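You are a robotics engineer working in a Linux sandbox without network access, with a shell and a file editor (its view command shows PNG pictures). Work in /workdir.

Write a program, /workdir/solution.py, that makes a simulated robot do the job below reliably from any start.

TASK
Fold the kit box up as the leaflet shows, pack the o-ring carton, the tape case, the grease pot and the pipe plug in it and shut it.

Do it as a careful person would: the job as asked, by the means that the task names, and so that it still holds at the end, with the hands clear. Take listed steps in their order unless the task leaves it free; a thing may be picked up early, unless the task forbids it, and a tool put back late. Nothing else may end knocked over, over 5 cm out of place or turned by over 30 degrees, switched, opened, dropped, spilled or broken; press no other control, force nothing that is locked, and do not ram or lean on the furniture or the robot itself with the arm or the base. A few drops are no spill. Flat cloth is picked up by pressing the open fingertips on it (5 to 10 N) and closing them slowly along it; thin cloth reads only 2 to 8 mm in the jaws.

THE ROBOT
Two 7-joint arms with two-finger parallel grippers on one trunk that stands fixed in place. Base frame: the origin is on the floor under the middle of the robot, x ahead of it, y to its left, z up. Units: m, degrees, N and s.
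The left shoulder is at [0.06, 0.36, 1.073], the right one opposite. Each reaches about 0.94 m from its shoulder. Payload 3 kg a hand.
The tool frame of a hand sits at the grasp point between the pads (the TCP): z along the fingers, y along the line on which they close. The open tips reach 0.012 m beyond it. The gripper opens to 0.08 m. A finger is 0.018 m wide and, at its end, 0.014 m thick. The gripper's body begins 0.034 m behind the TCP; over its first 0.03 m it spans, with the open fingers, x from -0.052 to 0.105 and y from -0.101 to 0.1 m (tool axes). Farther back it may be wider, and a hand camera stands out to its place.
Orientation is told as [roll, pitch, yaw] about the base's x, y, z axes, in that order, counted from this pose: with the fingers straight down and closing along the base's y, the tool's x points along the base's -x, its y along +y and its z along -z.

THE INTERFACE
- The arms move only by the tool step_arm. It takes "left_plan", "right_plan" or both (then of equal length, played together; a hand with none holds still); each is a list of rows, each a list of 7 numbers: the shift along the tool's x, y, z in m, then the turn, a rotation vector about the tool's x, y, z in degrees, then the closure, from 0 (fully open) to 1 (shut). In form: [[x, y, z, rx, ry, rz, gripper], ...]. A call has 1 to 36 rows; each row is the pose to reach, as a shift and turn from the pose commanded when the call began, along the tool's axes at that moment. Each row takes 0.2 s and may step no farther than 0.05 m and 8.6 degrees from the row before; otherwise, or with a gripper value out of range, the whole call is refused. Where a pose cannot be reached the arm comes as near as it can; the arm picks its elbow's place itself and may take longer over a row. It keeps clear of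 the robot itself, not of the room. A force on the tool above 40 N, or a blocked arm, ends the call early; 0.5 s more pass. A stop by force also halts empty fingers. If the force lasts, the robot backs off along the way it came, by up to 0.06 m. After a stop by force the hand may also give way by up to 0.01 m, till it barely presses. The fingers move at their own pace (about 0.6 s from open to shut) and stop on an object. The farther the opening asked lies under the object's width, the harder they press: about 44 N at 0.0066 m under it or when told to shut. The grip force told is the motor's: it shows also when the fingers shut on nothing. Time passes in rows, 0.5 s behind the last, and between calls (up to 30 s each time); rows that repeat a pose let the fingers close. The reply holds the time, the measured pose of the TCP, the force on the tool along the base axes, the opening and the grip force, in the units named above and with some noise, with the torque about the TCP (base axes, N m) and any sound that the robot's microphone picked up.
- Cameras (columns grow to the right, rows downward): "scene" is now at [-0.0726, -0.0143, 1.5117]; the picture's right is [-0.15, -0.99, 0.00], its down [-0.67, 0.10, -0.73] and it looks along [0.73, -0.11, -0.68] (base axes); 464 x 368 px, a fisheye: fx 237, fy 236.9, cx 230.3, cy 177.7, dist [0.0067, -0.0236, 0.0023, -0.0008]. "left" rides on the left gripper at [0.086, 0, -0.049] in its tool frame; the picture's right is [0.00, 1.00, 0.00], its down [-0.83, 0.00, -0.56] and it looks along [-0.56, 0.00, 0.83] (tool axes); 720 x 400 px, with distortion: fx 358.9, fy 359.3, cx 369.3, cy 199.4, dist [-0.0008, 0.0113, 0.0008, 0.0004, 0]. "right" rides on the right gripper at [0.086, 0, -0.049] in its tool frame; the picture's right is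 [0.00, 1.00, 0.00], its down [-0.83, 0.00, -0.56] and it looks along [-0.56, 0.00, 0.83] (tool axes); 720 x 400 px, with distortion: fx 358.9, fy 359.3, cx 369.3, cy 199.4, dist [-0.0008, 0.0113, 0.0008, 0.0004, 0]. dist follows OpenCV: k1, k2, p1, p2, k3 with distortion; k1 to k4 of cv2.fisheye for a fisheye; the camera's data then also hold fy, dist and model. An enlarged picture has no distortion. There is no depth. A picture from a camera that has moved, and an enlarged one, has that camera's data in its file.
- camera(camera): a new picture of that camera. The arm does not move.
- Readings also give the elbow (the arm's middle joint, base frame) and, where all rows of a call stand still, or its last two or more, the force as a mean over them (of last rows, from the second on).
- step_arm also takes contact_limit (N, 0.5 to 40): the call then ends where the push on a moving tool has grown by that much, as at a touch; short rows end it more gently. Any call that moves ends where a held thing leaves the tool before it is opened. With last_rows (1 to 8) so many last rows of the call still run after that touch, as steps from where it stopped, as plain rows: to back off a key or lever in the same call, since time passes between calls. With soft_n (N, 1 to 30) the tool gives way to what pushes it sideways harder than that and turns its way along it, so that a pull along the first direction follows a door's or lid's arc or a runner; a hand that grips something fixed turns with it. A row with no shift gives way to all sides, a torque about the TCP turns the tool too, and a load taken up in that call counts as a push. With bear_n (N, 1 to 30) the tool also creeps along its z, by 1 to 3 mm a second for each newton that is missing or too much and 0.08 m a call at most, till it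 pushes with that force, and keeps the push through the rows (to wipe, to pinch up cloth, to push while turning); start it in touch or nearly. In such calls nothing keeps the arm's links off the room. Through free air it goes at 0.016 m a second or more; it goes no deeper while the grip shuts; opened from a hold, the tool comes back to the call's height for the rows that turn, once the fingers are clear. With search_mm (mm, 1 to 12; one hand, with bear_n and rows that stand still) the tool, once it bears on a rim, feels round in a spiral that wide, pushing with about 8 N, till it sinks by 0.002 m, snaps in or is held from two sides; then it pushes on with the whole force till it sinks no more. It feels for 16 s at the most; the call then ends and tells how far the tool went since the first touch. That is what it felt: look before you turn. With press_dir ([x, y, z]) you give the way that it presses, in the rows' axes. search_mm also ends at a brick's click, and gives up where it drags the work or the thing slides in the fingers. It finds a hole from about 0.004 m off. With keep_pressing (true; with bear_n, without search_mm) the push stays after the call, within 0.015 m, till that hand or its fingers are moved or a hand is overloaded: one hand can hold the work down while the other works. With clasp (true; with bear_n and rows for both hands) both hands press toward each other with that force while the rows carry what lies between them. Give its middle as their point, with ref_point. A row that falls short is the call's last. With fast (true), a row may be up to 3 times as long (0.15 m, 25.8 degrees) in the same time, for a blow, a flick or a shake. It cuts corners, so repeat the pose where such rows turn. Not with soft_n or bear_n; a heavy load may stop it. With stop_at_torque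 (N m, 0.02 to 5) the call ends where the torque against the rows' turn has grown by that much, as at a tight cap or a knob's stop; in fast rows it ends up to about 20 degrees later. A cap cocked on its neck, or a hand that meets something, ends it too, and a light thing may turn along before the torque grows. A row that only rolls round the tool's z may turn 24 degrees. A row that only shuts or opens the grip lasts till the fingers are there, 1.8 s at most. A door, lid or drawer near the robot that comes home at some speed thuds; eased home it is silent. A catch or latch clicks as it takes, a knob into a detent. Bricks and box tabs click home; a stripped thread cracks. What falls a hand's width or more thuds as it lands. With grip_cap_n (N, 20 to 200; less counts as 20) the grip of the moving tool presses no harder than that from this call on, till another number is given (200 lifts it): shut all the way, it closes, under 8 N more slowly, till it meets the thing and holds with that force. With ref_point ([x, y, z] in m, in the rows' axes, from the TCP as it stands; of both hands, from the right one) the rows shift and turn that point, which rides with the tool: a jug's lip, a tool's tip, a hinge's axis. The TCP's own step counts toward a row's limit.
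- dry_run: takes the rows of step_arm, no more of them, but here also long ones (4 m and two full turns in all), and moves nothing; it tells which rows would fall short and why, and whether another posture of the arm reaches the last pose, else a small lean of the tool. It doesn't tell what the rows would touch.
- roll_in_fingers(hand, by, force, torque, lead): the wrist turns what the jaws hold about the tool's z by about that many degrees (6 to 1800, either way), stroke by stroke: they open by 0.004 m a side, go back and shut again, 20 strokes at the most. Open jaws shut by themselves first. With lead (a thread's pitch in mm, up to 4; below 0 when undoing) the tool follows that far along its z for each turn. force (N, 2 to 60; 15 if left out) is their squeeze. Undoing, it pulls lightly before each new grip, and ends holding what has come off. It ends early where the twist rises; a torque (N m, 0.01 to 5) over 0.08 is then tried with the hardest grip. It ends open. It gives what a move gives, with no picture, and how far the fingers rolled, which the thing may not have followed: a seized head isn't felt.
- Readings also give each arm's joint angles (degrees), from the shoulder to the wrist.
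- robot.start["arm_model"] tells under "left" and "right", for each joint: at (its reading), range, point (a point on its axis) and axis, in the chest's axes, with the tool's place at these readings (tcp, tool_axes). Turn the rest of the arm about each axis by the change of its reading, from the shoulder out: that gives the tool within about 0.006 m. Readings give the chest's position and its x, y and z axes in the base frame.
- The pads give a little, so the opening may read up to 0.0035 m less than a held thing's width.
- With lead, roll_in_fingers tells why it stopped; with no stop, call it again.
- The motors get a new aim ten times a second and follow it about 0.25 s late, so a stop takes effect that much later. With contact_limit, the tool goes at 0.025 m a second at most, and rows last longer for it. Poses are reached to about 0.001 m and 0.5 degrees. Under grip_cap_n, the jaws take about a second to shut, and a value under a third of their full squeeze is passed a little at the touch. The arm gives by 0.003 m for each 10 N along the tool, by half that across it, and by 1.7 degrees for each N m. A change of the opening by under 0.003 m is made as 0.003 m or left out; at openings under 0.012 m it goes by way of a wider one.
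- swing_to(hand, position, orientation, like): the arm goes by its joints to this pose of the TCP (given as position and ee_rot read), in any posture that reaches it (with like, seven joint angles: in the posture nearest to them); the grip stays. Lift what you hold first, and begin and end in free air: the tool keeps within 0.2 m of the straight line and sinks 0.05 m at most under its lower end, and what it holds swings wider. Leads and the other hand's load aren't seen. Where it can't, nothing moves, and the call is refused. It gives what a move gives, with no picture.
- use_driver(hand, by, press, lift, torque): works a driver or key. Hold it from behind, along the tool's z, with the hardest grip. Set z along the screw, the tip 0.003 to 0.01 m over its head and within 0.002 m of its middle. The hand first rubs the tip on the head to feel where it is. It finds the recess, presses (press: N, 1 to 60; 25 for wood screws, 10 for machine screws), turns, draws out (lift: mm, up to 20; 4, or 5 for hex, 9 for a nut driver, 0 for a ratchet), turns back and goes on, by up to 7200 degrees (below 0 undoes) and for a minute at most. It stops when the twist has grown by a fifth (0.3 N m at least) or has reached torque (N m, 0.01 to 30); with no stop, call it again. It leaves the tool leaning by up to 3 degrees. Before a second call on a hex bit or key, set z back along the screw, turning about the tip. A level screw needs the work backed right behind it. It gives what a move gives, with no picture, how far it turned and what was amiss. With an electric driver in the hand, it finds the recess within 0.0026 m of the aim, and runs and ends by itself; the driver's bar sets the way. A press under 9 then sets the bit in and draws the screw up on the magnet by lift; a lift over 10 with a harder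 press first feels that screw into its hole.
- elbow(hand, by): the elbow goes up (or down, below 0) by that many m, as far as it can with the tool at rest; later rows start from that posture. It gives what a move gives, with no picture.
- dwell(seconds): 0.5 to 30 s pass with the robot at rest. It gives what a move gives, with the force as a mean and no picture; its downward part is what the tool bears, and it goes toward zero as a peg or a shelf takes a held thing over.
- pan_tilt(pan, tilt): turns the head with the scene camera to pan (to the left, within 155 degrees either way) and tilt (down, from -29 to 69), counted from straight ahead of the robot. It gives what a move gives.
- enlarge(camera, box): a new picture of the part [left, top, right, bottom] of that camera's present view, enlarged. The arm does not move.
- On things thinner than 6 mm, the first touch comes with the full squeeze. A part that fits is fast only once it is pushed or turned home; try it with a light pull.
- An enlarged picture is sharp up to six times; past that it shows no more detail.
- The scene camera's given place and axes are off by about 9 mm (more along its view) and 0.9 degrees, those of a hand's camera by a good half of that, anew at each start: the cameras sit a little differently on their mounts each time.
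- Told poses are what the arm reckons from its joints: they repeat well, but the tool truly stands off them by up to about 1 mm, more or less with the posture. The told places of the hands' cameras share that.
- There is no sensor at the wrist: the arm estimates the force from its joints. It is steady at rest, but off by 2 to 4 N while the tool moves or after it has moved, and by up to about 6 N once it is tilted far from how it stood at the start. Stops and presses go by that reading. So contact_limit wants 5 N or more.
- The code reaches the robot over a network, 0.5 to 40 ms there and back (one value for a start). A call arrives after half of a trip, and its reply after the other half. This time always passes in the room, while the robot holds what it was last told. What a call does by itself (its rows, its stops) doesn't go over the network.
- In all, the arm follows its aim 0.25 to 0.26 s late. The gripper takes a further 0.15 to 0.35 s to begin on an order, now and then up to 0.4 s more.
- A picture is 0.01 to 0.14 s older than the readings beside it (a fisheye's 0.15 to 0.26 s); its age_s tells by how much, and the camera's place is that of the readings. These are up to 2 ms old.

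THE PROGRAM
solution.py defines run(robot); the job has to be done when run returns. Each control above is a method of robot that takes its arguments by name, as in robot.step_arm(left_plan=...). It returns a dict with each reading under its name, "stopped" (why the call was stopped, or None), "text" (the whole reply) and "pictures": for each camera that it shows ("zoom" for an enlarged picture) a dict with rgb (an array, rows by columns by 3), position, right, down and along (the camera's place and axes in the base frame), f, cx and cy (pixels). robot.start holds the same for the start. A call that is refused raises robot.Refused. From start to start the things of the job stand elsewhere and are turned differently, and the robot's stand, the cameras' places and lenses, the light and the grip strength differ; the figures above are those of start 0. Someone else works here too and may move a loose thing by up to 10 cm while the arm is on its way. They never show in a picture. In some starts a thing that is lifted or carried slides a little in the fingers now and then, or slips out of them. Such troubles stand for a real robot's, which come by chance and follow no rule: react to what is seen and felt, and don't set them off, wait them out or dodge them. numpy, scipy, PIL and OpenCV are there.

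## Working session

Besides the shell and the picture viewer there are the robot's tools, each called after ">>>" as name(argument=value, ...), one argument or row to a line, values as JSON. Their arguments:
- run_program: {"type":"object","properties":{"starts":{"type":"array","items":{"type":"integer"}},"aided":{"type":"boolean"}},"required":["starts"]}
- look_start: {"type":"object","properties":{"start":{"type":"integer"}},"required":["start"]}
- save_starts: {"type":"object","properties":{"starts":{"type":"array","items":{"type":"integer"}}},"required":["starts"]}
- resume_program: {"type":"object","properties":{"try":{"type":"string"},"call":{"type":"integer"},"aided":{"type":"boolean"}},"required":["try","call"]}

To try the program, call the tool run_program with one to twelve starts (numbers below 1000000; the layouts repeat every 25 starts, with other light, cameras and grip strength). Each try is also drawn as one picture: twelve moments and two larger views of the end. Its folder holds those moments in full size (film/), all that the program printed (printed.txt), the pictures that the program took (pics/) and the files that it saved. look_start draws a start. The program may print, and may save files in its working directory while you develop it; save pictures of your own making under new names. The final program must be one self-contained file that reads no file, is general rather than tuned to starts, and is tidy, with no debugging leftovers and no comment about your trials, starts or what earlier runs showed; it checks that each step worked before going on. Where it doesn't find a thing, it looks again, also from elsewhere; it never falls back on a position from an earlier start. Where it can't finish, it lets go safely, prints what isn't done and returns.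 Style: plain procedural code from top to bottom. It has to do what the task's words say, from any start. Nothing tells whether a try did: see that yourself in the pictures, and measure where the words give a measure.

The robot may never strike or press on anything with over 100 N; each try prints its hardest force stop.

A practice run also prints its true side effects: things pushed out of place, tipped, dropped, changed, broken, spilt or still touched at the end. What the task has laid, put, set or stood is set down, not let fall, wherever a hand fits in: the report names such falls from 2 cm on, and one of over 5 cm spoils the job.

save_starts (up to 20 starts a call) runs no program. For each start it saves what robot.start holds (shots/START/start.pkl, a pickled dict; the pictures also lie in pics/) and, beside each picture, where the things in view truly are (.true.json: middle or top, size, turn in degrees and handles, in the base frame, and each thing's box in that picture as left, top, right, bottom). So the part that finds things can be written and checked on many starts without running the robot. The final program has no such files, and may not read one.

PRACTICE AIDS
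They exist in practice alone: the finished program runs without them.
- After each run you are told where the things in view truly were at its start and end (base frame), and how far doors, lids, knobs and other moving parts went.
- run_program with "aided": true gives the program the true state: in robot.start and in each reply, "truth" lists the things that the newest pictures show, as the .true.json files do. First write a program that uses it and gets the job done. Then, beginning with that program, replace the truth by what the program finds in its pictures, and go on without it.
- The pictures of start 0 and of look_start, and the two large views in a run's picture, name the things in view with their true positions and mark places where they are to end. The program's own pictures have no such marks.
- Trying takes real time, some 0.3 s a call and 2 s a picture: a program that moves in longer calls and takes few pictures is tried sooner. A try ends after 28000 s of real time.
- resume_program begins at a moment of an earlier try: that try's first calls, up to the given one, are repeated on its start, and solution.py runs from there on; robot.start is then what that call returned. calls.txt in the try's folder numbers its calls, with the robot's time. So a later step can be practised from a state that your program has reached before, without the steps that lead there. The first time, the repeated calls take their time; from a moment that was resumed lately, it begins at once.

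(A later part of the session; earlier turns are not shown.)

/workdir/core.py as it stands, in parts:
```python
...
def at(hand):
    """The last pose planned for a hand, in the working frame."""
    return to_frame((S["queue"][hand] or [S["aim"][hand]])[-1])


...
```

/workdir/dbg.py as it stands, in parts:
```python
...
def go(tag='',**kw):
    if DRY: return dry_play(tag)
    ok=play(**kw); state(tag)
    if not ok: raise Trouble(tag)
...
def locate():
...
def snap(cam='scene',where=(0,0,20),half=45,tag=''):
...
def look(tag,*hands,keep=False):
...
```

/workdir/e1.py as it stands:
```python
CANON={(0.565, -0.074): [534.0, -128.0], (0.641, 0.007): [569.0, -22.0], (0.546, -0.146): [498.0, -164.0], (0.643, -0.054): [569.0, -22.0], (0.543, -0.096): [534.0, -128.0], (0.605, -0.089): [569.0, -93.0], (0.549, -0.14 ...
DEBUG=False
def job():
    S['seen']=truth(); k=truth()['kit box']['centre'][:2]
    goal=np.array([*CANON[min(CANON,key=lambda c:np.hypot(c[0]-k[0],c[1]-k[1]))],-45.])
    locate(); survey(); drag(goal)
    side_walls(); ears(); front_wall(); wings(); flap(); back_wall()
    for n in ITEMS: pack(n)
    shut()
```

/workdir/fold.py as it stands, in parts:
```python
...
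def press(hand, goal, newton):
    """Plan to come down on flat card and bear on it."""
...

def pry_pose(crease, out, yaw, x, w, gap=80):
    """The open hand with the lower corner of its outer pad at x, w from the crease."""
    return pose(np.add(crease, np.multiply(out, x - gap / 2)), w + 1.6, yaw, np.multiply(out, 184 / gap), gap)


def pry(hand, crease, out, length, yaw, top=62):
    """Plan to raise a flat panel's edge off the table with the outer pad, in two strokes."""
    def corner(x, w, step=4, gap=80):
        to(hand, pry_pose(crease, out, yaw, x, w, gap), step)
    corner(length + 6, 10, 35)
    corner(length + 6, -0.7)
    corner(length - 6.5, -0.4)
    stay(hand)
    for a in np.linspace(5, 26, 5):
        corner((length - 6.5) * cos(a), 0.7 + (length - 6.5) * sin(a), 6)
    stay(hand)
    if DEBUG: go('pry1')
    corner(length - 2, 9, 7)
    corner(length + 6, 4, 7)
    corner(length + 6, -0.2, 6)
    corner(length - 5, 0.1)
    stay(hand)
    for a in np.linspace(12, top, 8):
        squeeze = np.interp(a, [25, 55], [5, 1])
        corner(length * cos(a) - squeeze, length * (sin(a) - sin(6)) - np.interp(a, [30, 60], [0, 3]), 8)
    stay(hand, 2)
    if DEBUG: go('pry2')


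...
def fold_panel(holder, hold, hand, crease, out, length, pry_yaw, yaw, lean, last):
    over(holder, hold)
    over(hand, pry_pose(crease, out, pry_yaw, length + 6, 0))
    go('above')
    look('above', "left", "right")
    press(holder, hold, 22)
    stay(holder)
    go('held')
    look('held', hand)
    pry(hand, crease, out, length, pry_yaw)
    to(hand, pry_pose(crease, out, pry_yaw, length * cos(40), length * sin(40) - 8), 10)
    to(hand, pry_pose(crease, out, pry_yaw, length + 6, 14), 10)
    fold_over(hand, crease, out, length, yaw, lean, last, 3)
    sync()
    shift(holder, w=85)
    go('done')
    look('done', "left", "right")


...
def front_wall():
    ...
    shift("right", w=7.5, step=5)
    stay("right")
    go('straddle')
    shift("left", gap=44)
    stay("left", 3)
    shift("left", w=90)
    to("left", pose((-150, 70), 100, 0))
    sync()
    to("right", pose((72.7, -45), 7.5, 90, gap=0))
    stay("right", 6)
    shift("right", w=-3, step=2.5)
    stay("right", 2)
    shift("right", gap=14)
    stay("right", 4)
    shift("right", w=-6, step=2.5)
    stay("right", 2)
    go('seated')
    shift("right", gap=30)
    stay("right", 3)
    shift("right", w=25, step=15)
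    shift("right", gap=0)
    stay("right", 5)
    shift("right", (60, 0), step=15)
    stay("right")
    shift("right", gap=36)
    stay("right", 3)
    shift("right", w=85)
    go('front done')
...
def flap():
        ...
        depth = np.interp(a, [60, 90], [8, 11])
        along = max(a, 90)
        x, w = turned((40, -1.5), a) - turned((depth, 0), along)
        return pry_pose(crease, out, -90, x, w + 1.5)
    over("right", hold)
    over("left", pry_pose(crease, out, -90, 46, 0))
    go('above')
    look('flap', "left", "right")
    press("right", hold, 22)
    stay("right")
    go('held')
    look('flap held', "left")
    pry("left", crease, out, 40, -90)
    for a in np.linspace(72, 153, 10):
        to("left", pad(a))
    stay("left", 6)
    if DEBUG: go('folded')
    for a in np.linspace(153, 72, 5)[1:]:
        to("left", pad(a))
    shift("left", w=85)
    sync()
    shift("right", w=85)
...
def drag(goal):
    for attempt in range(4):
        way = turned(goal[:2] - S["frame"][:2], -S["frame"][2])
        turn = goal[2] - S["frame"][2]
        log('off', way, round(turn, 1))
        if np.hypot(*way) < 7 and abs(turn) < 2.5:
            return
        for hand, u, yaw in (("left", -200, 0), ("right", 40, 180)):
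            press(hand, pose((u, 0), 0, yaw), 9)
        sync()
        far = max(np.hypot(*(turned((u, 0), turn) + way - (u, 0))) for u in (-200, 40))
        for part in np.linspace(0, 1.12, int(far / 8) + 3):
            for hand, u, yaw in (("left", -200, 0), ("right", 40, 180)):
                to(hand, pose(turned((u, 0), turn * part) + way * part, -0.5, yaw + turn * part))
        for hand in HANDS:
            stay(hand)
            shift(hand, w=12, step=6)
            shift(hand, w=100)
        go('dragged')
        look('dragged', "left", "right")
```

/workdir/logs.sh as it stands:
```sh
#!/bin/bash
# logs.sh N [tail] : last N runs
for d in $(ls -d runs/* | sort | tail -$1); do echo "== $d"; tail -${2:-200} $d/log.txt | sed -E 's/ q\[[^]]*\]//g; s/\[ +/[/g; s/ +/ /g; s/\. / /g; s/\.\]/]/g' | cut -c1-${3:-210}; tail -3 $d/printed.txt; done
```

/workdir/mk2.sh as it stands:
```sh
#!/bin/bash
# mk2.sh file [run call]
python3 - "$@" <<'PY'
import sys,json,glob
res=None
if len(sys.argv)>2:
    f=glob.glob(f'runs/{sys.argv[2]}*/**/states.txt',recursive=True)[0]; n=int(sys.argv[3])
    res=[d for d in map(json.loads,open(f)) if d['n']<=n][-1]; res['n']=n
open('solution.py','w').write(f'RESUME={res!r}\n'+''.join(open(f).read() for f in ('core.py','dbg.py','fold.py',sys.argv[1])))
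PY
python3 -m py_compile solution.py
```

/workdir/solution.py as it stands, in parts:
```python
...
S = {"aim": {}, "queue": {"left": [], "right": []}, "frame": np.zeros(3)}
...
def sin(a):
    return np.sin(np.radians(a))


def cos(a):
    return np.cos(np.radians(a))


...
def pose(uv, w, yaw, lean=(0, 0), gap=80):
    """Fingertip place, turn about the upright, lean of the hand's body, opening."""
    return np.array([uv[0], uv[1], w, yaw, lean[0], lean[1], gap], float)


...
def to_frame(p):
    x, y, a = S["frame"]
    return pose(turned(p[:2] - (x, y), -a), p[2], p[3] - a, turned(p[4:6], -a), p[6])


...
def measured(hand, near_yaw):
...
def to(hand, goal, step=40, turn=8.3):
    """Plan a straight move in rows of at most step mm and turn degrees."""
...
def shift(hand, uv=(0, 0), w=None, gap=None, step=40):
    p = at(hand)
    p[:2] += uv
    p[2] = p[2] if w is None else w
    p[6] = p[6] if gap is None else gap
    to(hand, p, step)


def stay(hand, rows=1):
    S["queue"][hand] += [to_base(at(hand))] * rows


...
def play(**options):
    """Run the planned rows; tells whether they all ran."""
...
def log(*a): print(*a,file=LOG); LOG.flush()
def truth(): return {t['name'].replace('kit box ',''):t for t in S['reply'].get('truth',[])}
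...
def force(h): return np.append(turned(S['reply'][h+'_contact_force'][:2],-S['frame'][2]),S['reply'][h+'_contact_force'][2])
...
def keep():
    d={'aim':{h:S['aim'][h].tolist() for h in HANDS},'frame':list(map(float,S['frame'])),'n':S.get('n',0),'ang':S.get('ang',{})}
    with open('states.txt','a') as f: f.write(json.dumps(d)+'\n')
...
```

```bash
cd /workdir && cat > e2.py <<'E'
DEBUG=True
def rep(tag,h='right'):
    ok=play(); r=S['reply']; T=truth(); m=to_frame(measured(h,90))
    A=[T[n]['now'] if n in T else np.nan for n in ('front wall','wall top','inner wall')]; C=np.cumsum(A)
    tip=np.array([76.5,1.5])+sum(L*np.array([cos(c),sin(c)]) for L,c in zip((48,6.5,48.5),C))
    c=np.array(T['kit box']['centre'])*1000
    log(f"#{S['n']}",tag,'ok' if ok else 'STOP',m[:3],'gap',round(m[6],1),'ff',r['right_finger_force'],'F',force(h).round(0),A,'tab',tip.round(2).tolist(),'box',to_frame(pose(c,0,0))[:2]); keep()
def job():
    shift("left", gap=44); stay("left", 3); shift('left',w=90); to('left',pose((-150,70),100,0)); rep('low')
    to('right',pose((72.7,-45),7.5,90,gap=9.3)); stay('right',6); rep('pinch')
    for w in (4,1,-2,-5):
        shift('right',w=w,step=2.5); stay('right',1); rep(f'bear{w}')
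    shift('right',gap=14); stay('right',4); rep('open')
    stay('right',4); rep('open')
E
./mk2.sh e2.py 048_start1/ 54 || true; head -c 300 solution.py
```

```text
RESUME=None
import numpy as np
import cv2
from scipy.spatial.transform import Rotation

TABLE = 760.0
HANDS = ("left", "right")
DOWN = np.diag([-1.0, 1.0, -1.0])
S = {"aim": {}, "queue": {"left": [], "right": []}, "frame": np.zeros(3)}


class Trouble(Exception):
    """A step did not work."""


defTraceback (most recent call last):
  File "<stdin>", line 4, in <module>
IndexError: list index out of range
```

```bash
cd /workdir && sed -i "s#glob.glob(f'runs/{sys.argv\[2\]}\*/\*\*/states.txt',recursive=True)\[0\]#sorted(glob.glob(f'runs/{sys.argv[2]}*/states.txt'),key=len)[0]#" mk2.sh && ./mk2.sh e2.py 048_start1 54 && head -c 200 solution.py
```

```text
RESUME={'aim': {'left': [575.3748150879481, -41.127710228993564, 24.0, -45.0, -7.0710678118654755, 7.071067811865475, 0.0], 'right': [557.5286210102356, -209.250599603343, 7.5, 45.0, 0.0, 0.0, 36.0]},
```

>>> resume_program(
  try="048_start1",
  call=54,
  aided=true,
)

```text
start 1: the program ran to its end; ended at 145 s after 8 calls; force stops 0; side effects: none; picture: runs/049_start1/film.png
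truly, at the start (base frame, m): kit box middle [0.565, -0.074, 0.761], turned 28.0 degrees; o-ring carton middle [0.835, -0.327, 0.775], turned -38.0 degrees; kit box inside top [0.564, -0.072, 0.763], turned 28.0 degrees; tape case middle [0.907, -0.386, 0.774], turned -38.0 degrees; grease pot middle [0.783, -0.393, 0.775], turned -38.0 degrees; pipe plug middle [0.856, -0.451, 0.775], turned -23.0 degrees; outlet union nut middle [0.711, 0.066, 0.791], turned 21.0 degrees; outlet tailpiece middle [0.717, 0.048, 0.791], turned -159.0 degrees; clear check valve middle [0.689, 0.123, 0.791], turned 21.0 degrees; inlet union nut middle [0.667, 0.18, 0.791], turned -159.0 degrees; kit box right back ear middle [0.616, 0.066, 0.761], turned to -0.0 degrees (shut 90.0, open 0.0); inlet tailpiece middle [0.66, 0.197, 0.791], turned 21.0 degrees; kit box right side middle [0.663, -0.022, 0.761], turned to -0.0 degrees (shut 90.0, open 0.0); kit box right lid wing middle [0.561, 0.149, 0.761], turned to 0.0 degrees (shut 90.0, open 0.0); kit box back wall middle [0.518, 0.016, 0.761], turned to 0.0 degrees (shut 90.0, open 0.0); kit box right front ear middle [0.711, -0.113, 0.761], turned to 0.0 degrees (shut 90.0, open 0.0)
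truly, at the end (base frame, m): kit box middle [0.541, -0.127, 0.762], turned 45.0 degrees; o-ring carton middle [0.835, -0.327, 0.775], turned -38.0 degrees; kit box inside top [0.54, -0.126, 0.763], turned 45.0 degrees; tape case middle [0.907, -0.386, 0.774], turned -38.0 degrees; kit box left front ear middle [0.552, -0.22, 0.786], turned to 89.6 degrees (shut 90.0, open 0.0); kit box front wall middle [0.595, -0.182, 0.786], turned to 89.5 degrees (shut 90.0, open 0.0); kit box inner wall middle [0.59, -0.177, 0.787], turned to 101.2 degrees (shut 90.0, open 0.0); kit box wall top middle [0.593, -0.179, 0.81], turned to 77.8 degrees (shut 90.0, open 0.0); kit box left side middle [0.479, -0.189, 0.786], turned to 88.6 degrees (shut 90.0, open 0.0); kit box right front ear middle [0.634, -0.138, 0.786], turned to 89.6 degrees (shut 90.0, open 0.0); kit box right back ear middle [0.53, -0.031, 0.786], turned to 84.4 degrees (shut 90.0, open 0.0); kit box right lid wing middle [0.471, 0.084, 0.762], turned to 0.3 degrees (shut 90.0, open 0.0); kit box lid middle [0.402, 0.011, 0.761], turned to -0.0 degrees (shut 90.0, open 0.0); kit box back wall middle [0.47, -0.056, 0.762], turned to -0.0 degrees (shut 90.0, open 0.0); kit box left back ear middle [0.445, -0.117, 0.786], turned to 85.3 degrees (shut 90.0, open 0.0); kit box right side middle [0.603, -0.066, 0.786], turned to 88.6 degrees (shut 90.0, open 0.0)
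truly, parts that move: kit box right back ear turns from 90 (shut) to 0 (open) degrees: -0 at the start, -28.5 to 84.9 on the way, 84.4 at the end; kit box right side turns from 90 (shut) to 0 (open) degrees: -0 at the start, -0 to 135.4 on the way, 88.6 at the end; kit box right lid wing turns from 90 (shut) to 0 (open) degrees: 0 at the start, 0 to 0.3 on the way, 0.3 at the end; kit box back wall turns from 90 (shut) to 0 (open) degrees: 0 at the start, -0.2 to 7.6 on the way, -0 at the end; kit box right front ear turns from 90 (shut) to 0 (open) degrees: 0 at the start, -30.9 to 90.9 on the way, 89.6 at the end; kit box lid turns from 90 (shut) to 0 (open) degrees: -0 at the start, -0 to 0.2 on the way, -0 at the end; kit box front wall turns from 90 (shut) to 0 (open) degrees: 0 at the start, 0 to 90.5 on the way, 89.5 at the end; kit box wall top turns from 90 (shut) to 0 (open) degrees: 0 at the start, 0 to 97.8 on the way, 77.8 at the end
```

```bash
cd /workdir && ./logs.sh 1
```

```text
== runs/049_start1
#55 low ok [71.3 -45.5 7.6] gap 36.5 ff 1.7 F [0 1 0] [88.4, 96.4, 50.9] tab [44.03, 8.87] box [10.6 -0.6]
#56 pinch ok [72.9 -45.3 7.8] gap 16.3 ff 26.4 F [0 -1 2] [89.0, 74.8, 95.8] tab [62.34, 3.6] box [3.5 0.8]
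#57 bear4 ok [73 -44.9 6.6] gap 15.6 ff 23.3 F [-2 -1 9] [89.1, 73.4, 98.3] tab [63.3, 3.57] box [3.5 0.8]
#58 bear1 ok [73.1 -44.9 6.6] gap 15.4 ff 23.2 F [-2 -2 16] [89.1, 73.2, 98.8] tab [63.56, 3.55] box [3.5 0.8]
#59 bear-2 ok [73.2 -44.9 6.6] gap 15.4 ff 21.9 F [-4 -5 22] [89.1, 73.0, 99.2] tab [63.73, 3.55] box [3.5 0.8]
#60 bear-5 ok [73.6 -44.4 7 ] gap 14.4 ff 35.6 F [-3 -6 30] [89.2, 72.0, 101.2] tab [64.6, 3.52] box [2.8 1.5]
#61 open ok [73.8 -44.3 6.7] gap 14.4 ff 0.1 F [-1 0 0] [89.5, 77.8, 101.2] tab [69.31, 2.44] box [1.4 1.5]
#62 open ok [73.7 -44.4 6.6] gap 14.4 ff 0.0 F [-1 0 0] [89.5, 77.8, 101.2] tab [69.31, 2.44] box [1.4 1.5]
real 48
```

```bash
cd /workdir && python3 - <<'E'
s=open('e2.py').read()
s=s[:s.index('def job')]+'''def job():
    shift("left", gap=44); stay("left", 3); shift('left',w=90); to('left',pose((-150,70),100,0)); rep('low')
    to('right',pose((72.7,-45),9.5,90,gap=0)); stay('right',6); play(grip_cap_n=24); rep('pinch')
    stay('right',6); rep('wait')
    for k in range(4):
        if S['reply']['right_grip_width']<.0105: break
        shift('right',gap=S['reply']['right_grip_width']*1000+4); stay('right',2); rep('open')
        shift('right',gap=0); stay('right',6); rep('again')
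    shift('right',gap=14); stay('right',4); rep('open')
    for w in (4,1,-2,-5):
        shift('right',w=w,step=2.5); stay('right',1); rep(f'bear{w}')
'''
open('e2.py','w').write(s)
E
./mk2.sh e2.py 048_start1 54
```

```text
(no output)
```

>>> resume_program(
  try="048_start1",
  call=54,
  aided=true,
)

```text
start 1: the program ran to its end; ended at 148 s after 10 calls; force stops 0; side effects: kit box roll is still touched; picture: runs/050_start1/film.png
truly, at the start (base frame, m): kit box middle [0.565, -0.074, 0.761], turned 28.0 degrees; o-ring carton middle [0.835, -0.327, 0.775], turned -38.0 degrees; kit box inside top [0.564, -0.072, 0.763], turned 28.0 degrees; tape case middle [0.907, -0.386, 0.774], turned -38.0 degrees; grease pot middle [0.783, -0.393, 0.775], turned -38.0 degrees; pipe plug middle [0.856, -0.451, 0.775], turned -23.0 degrees; outlet union nut middle [0.711, 0.066, 0.791], turned 21.0 degrees; outlet tailpiece middle [0.717, 0.048, 0.791], turned -159.0 degrees; clear check valve middle [0.689, 0.123, 0.791], turned 21.0 degrees; inlet union nut middle [0.667, 0.18, 0.791], turned -159.0 degrees; kit box right back ear middle [0.616, 0.066, 0.761], turned to -0.0 degrees (shut 90.0, open 0.0); inlet tailpiece middle [0.66, 0.197, 0.791], turned 21.0 degrees; kit box right side middle [0.663, -0.022, 0.761], turned to -0.0 degrees (shut 90.0, open 0.0); kit box right lid wing middle [0.561, 0.149, 0.761], turned to 0.0 degrees (shut 90.0, open 0.0); kit box back wall middle [0.518, 0.016, 0.761], turned to 0.0 degrees (shut 90.0, open 0.0); kit box right front ear middle [0.711, -0.113, 0.761], turned to 0.0 degrees (shut 90.0, open 0.0)
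truly, at the end (base frame, m): kit box middle [0.54, -0.127, 0.762], turned 45.0 degrees; kit box inside top [0.539, -0.126, 0.763], turned 45.0 degrees; kit box left front ear middle [0.551, -0.22, 0.786], turned to 89.6 degrees (shut 90.0, open 0.0); kit box inner wall middle [0.589, -0.176, 0.786], turned to 88.9 degrees (shut 90.0, open 0.0); kit box front wall middle [0.594, -0.181, 0.786], turned to 89.5 degrees (shut 90.0, open 0.0); kit box left side middle [0.479, -0.189, 0.786], turned to 89.2 degrees (shut 90.0, open 0.0); kit box right back ear middle [0.529, -0.031, 0.786], turned to 84.5 degrees (shut 90.0, open 0.0); kit box right lid wing middle [0.47, 0.085, 0.762], turned to 0.3 degrees (shut 90.0, open 0.0); kit box lid middle [0.401, 0.012, 0.762], turned to 0.1 degrees (shut 90.0, open 0.0); kit box back wall middle [0.469, -0.056, 0.762], turned to -0.2 degrees (shut 90.0, open 0.0); kit box left back ear middle [0.444, -0.116, 0.786], turned to 85.5 degrees (shut 90.0, open 0.0); kit box right side middle [0.601, -0.066, 0.786], turned to 89.2 degrees (shut 90.0, open 0.0); kit box lid flap middle [0.337, 0.076, 0.762], turned to 0.0 degrees (shut 90.0, open 0.0); kit box left lid wing middle [0.328, -0.057, 0.762], turned to 0.1 degrees (shut 90.0, open 0.0); inlet tailpiece middle [0.66, 0.197, 0.791], turned 21.0 degrees; blue parts tray middle [0.912, -0.183, 0.77], turned -43.0 degrees
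truly, parts that move: kit box right back ear turns from 90 (shut) to 0 (open) degrees: -0 at the start, -0 to 84.7 on the way, 84.5 at the end; kit box right side turns from 90 (shut) to 0 (open) degrees: -0 at the start, -0 to 90.1 on the way, 89.2 at the end; kit box right lid wing turns from 90 (shut) to 0 (open) degrees: 0 at the start, 0 to 0.3 on the way, 0.3 at the end; kit box back wall turns from 90 (shut) to 0 (open) degrees: 0 at the start, -0.3 to 1 on the way, -0.2 at the end; kit box right front ear turns from 90 (shut) to 0 (open) degrees: 0 at the start, 0 to 90.9 on the way, 89.6 at the end; kit box left front ear turns from 90 (shut) to 0 (open) degrees: 91.6 at the start, 89.5 to 91.6 on the way, 89.6 at the end; kit box front wall turns from 90 (shut) to 0 (open) degrees: 90.5 at the start, 88.4 to 90.5 on the way, 89.5 at the end; kit box inner wall turns from 90 (shut) to 0 (open) degrees: 58.1 at the start, 50.9 to 107.2 on the way, 88.9 at the end
```

```bash
cd /workdir && ./logs.sh 1
```

```text
== runs/050_start1
#55 low ok [71.3 -45.5 7.6] gap 36.5 ff 1.7 F [0 1 0] [88.4, 96.4, 50.9] tab [44.03, 8.87] box [10.6 -0.6]
#56 pinch ok [72.6 -45.3 10 ] gap 20.9 ff 19.7 F [0 -0 2] [88.8, 84.0, 80.7] tab [57.28, 3.8] box [4.9 0.8]
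#57 wait ok [72.7 -45.6 9.8] gap 12.9 ff 18.9 F [0 -0 1] [89.5, 70.5, 103.8] tab [65.57, 3.5] box [1.4 0.1]
#58 open ok [72.7 -45.6 10 ] gap 16.7 ff 0.0 F [0 0 1] [89.5, 70.2, 105.8] tab [67.02, 3.4] box [1.4 0.1]
#59 again ok [73 -45.5 9.9] gap 9.3 ff 23.7 F [0 -0 1] [89.8, 73.0, 107.2] tab [70.46, 2.92] box [-0 0.1]
#60 open ok [73 -45.5 9.9] gap 14.3 ff 0.0 F [0 -0 1] [89.6, 76.1, 102.8] tab [69.27, 2.62] box [0.7 0.8]
 ! 61 heard: click, click
#61 bear4 ok [73 -44.8 5.9] gap 14.3 ff 0.1 F [1 1 6] [89.5, 80.5, 98.6] tab [69.33, 2.14] box [0.7 0.8]
#62 bear1 ok [73 -44.6 5.8] gap 14.3 ff 0.1 F [-0 -2 12] [89.5, 80.5, 98.6] tab [69.33, 2.14] box [0.7 0.8]
#63 bear-2 ok [73.1 -44.5 5.5] gap 14.3 ff 0.0 F [-2 -4 19] [89.5, 83.5, 95.6] tab [69.28, 1.8] box [0.7 0.8]
#64 bear-5 ok [73.2 -44.4 4.8] gap 14.3 ff 0.1 F [-3 -6 22] [89.5, 90.2, 88.9] tab [69.23, 1.05] box [0.7 0.8]
real 55
```

```bash
cd /workdir; python3 - <<'E'
s=open('fold.py').read()
a=s.index('    to("right", pose((72.7, -45), 7.5, 90, gap=0))'); b=s.index('    shift("right", gap=30)\n    stay("right", 3)\n    shift("right", w=25')
s=s[:a]+'''    for attempt in range(4):
        to("right", pose((72.7, -45), 9.7, 90, gap=0))
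        stay("right", 9)
        go('pinch')
        if measured("right", 0)[6] < 10.5:
            break
        shift("right", gap=measured("right", 0)[6] + 5)
        stay("right", 4)
    shift("right", gap=14)
    stay("right", 4)
    shift("right", w=-5.5, step=2.5)
    stay("right", 2)
    go('seated')
'''+s[b:]
s=s.replace('def pry(hand, crease, out, length, yaw, top=62):','def pry(hand, crease, out, length, yaw, top=62, bite=6.5):')
s=s.replace('length - 6.5','length - bite').replace('corner(length - 5, 0.1)','corner(length - bite + 1.5, 0.1)').replace('[25, 55], [5, 1]','[25, 55], [bite - 1.5, 1]')
s=s.replace('''    corner(length - bite, -0.4)
    stay(hand)
''','''    corner(length - bite, -0.4)
    stay(hand)
    if DEBUG: go('bite')
''').replace('''0.1)
    stay(hand)
    for a in np.linspace(12''','''0.1)
    stay(hand)
    if DEBUG: go('bite2')
    for a in np.linspace(12''')
open('fold.py','w').write(s)
E
cat > e2.py <<'E'
DEBUG=True
def job():
    hold = pose((-148, -54), 0, 90, (0, -5), 80)
    crease, out = (-267.5, 40), (-1, 0)
    press("right", hold, 26); stay("right"); go('held'); locate()
    pry("left", crease, out, 40, -90, bite=10)
    snap('left')
E
./mk2.sh e2.py 048_start2 80
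```

```text
(no output)
```

>>> resume_program(
  try="048_start2",
  call=80,
  aided=true,
)

```text
start 2: the program ran to its end; ended at 212 s after 6 calls; force stops 0; side effects: kit box back is still touched; kit box lid is still touched; kit box flap is still touched; picture: runs/051_start2/film.png
truly, at the start (base frame, m): kit box middle [0.641, 0.007, 0.761], turned 54.0 degrees; o-ring carton middle [0.866, -0.232, 0.775], turned -43.0 degrees; kit box inside top [0.639, 0.008, 0.763], turned 54.0 degrees; tape case middle [0.934, -0.296, 0.774], turned -43.0 degrees; grease pot middle [0.81, -0.294, 0.775], turned -43.0 degrees; pipe plug middle [0.878, -0.357, 0.775], turned -28.0 degrees; outlet union nut middle [0.746, 0.172, 0.791], turned 21.0 degrees; outlet tailpiece middle [0.753, 0.154, 0.791], turned -159.0 degrees; clear check valve middle [0.724, 0.229, 0.791], turned 21.0 degrees; kit box right back ear middle [0.624, 0.155, 0.761], turned to -0.0 degrees (shut 90.0, open 0.0); kit box right side middle [0.706, 0.096, 0.761], turned to -0.0 degrees (shut 90.0, open 0.0); inlet union nut middle [0.702, 0.286, 0.791], turned -159.0 degrees; inlet tailpiece middle [0.695, 0.303, 0.791], turned 21.0 degrees; kit box back wall middle [0.559, 0.066, 0.761], turned to 0.0 degrees (shut 90.0, open 0.0); kit box right lid wing middle [0.538, 0.205, 0.761], turned to 0.0 degrees (shut 90.0, open 0.0); kit box right front ear middle [0.789, 0.036, 0.761], turned to 0.0 degrees (shut 90.0, open 0.0)
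truly, at the end (base frame, m): kit box middle [0.626, -0.062, 0.762], turned 46.0 degrees; kit box lid flap middle [0.424, 0.132, 0.777], turned to 50.5 degrees (shut 90.0, open 0.0); kit box left lid wing middle [0.426, 0.019, 0.78], turned to 95.3 degrees (shut 90.0, open 0.0); kit box left back ear middle [0.53, -0.052, 0.786], turned to 84.7 degrees (shut 90.0, open 0.0); kit box right lid wing middle [0.538, 0.135, 0.78], turned to 93.1 degrees (shut 90.0, open 0.0); kit box back wall middle [0.553, 0.008, 0.761], turned to -0.0 degrees (shut 90.0, open 0.0); kit box lid middle [0.484, 0.074, 0.761], turned to 0.0 degrees (shut 90.0, open 0.0); kit box left side middle [0.566, -0.124, 0.786], turned to 89.2 degrees (shut 90.0, open 0.0)
truly, parts that move: kit box right back ear turns from 90 (shut) to 0 (open) degrees: -0 at the start, -28.9 to 85.1 on the way, 84.5 at the end; kit box right side turns from 90 (shut) to 0 (open) degrees: -0 at the start, -0 to 135.1 on the way, 89.2 at the end; kit box back wall turns from 90 (shut) to 0 (open) degrees: 0 at the start, -0.4 to 6.8 on the way, -0 at the end; kit box right lid wing turns from 90 (shut) to 0 (open) degrees: 0 at the start, 0 to 142.7 on the way, 93.1 at the end; kit box right front ear turns from 90 (shut) to 0 (open) degrees: 0 at the start, -31.4 to 89.9 on the way, 89.6 at the end; kit box lid turns from 90 (shut) to 0 (open) degrees: -0 at the start, -0 to 0.2 on the way, 0 at the end; kit box front wall turns from 90 (shut) to 0 (open) degrees: 0 at the start, 0 to 90.4 on the way, 89.4 at the end; kit box wall top turns from 90 (shut) to 0 (open) degrees: 0 at the start, 0 to 97.7 on the way, 89 at the end
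```

```bash
cd /workdir && ./logs.sh 1
```

```text
== runs/051_start2
#81 held t=203 R[-148.1 -53.7 3.6] F[-2 -6 21] g79.6 | IW=90 LBE=85 LFE=90 LLW=95 LS=89 RBE=84 RLW=93 RS=89 box[0 0 2] y-0 t0
#82 bite t=206 L[-262.4 41.4 2.1] F[-16 3 8] g80.0 | box[4 -1 2] y-0 t0
#83 pry1 t=207 L[-259.2 41.9 13.9] F[-14 4 -0] g80.1 | LF=17 box[6 -2 2] y-1 t0
#84 bite2 t=210 L[-261.8 39.5 1.9] F[-10 0 5] g80.0 | LF=2 box[5 -1 2] y-1 t0
#85 pry2 t=212 L[-247.6 39.7 30.5] F[-10 1 3] g80.0 | LF=50 box[6 -2 2] y-1 t0
real 32
```

```bash
cd /workdir && python3 - <<'E'
s=open('fold.py').read()
s=s.replace('top=62, bite=6.5','top=62, bite=7.5')
s=s.replace('''def pry_pose(''','''def hold_down(hand, goal, newton):
    press(hand, goal, 19)
    stay(hand, 2)
    go('held')
    missing = newton - S["reply"][hand + "_contact_force"][2]
    shift(hand, w=at(hand)[2] - np.clip(missing / 2.5, 0, 5), step=2)


def pry_pose(''',1)
s=s.replace('''    press(holder, hold, 22)
    stay(holder)
    go('held')
''','''    hold_down(holder, hold, 23)
''')
s=s.replace('''    press("right", hold, 22)
    stay("right")
    go('held')
''','''    hold_down("right", hold, 27)
''')
s=s.replace('''    pry("left", crease, out, 40, -90)
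''','''    pry("left", crease, out, 40, -90, bite=10)
    go('flap pried')
    look('flap pried', "left")
''')
open('fold.py','w').write(s)
E
./mk2.sh e1.py && python3 fake.py | tail -2
```

```text
sim time 335.9
[]
```

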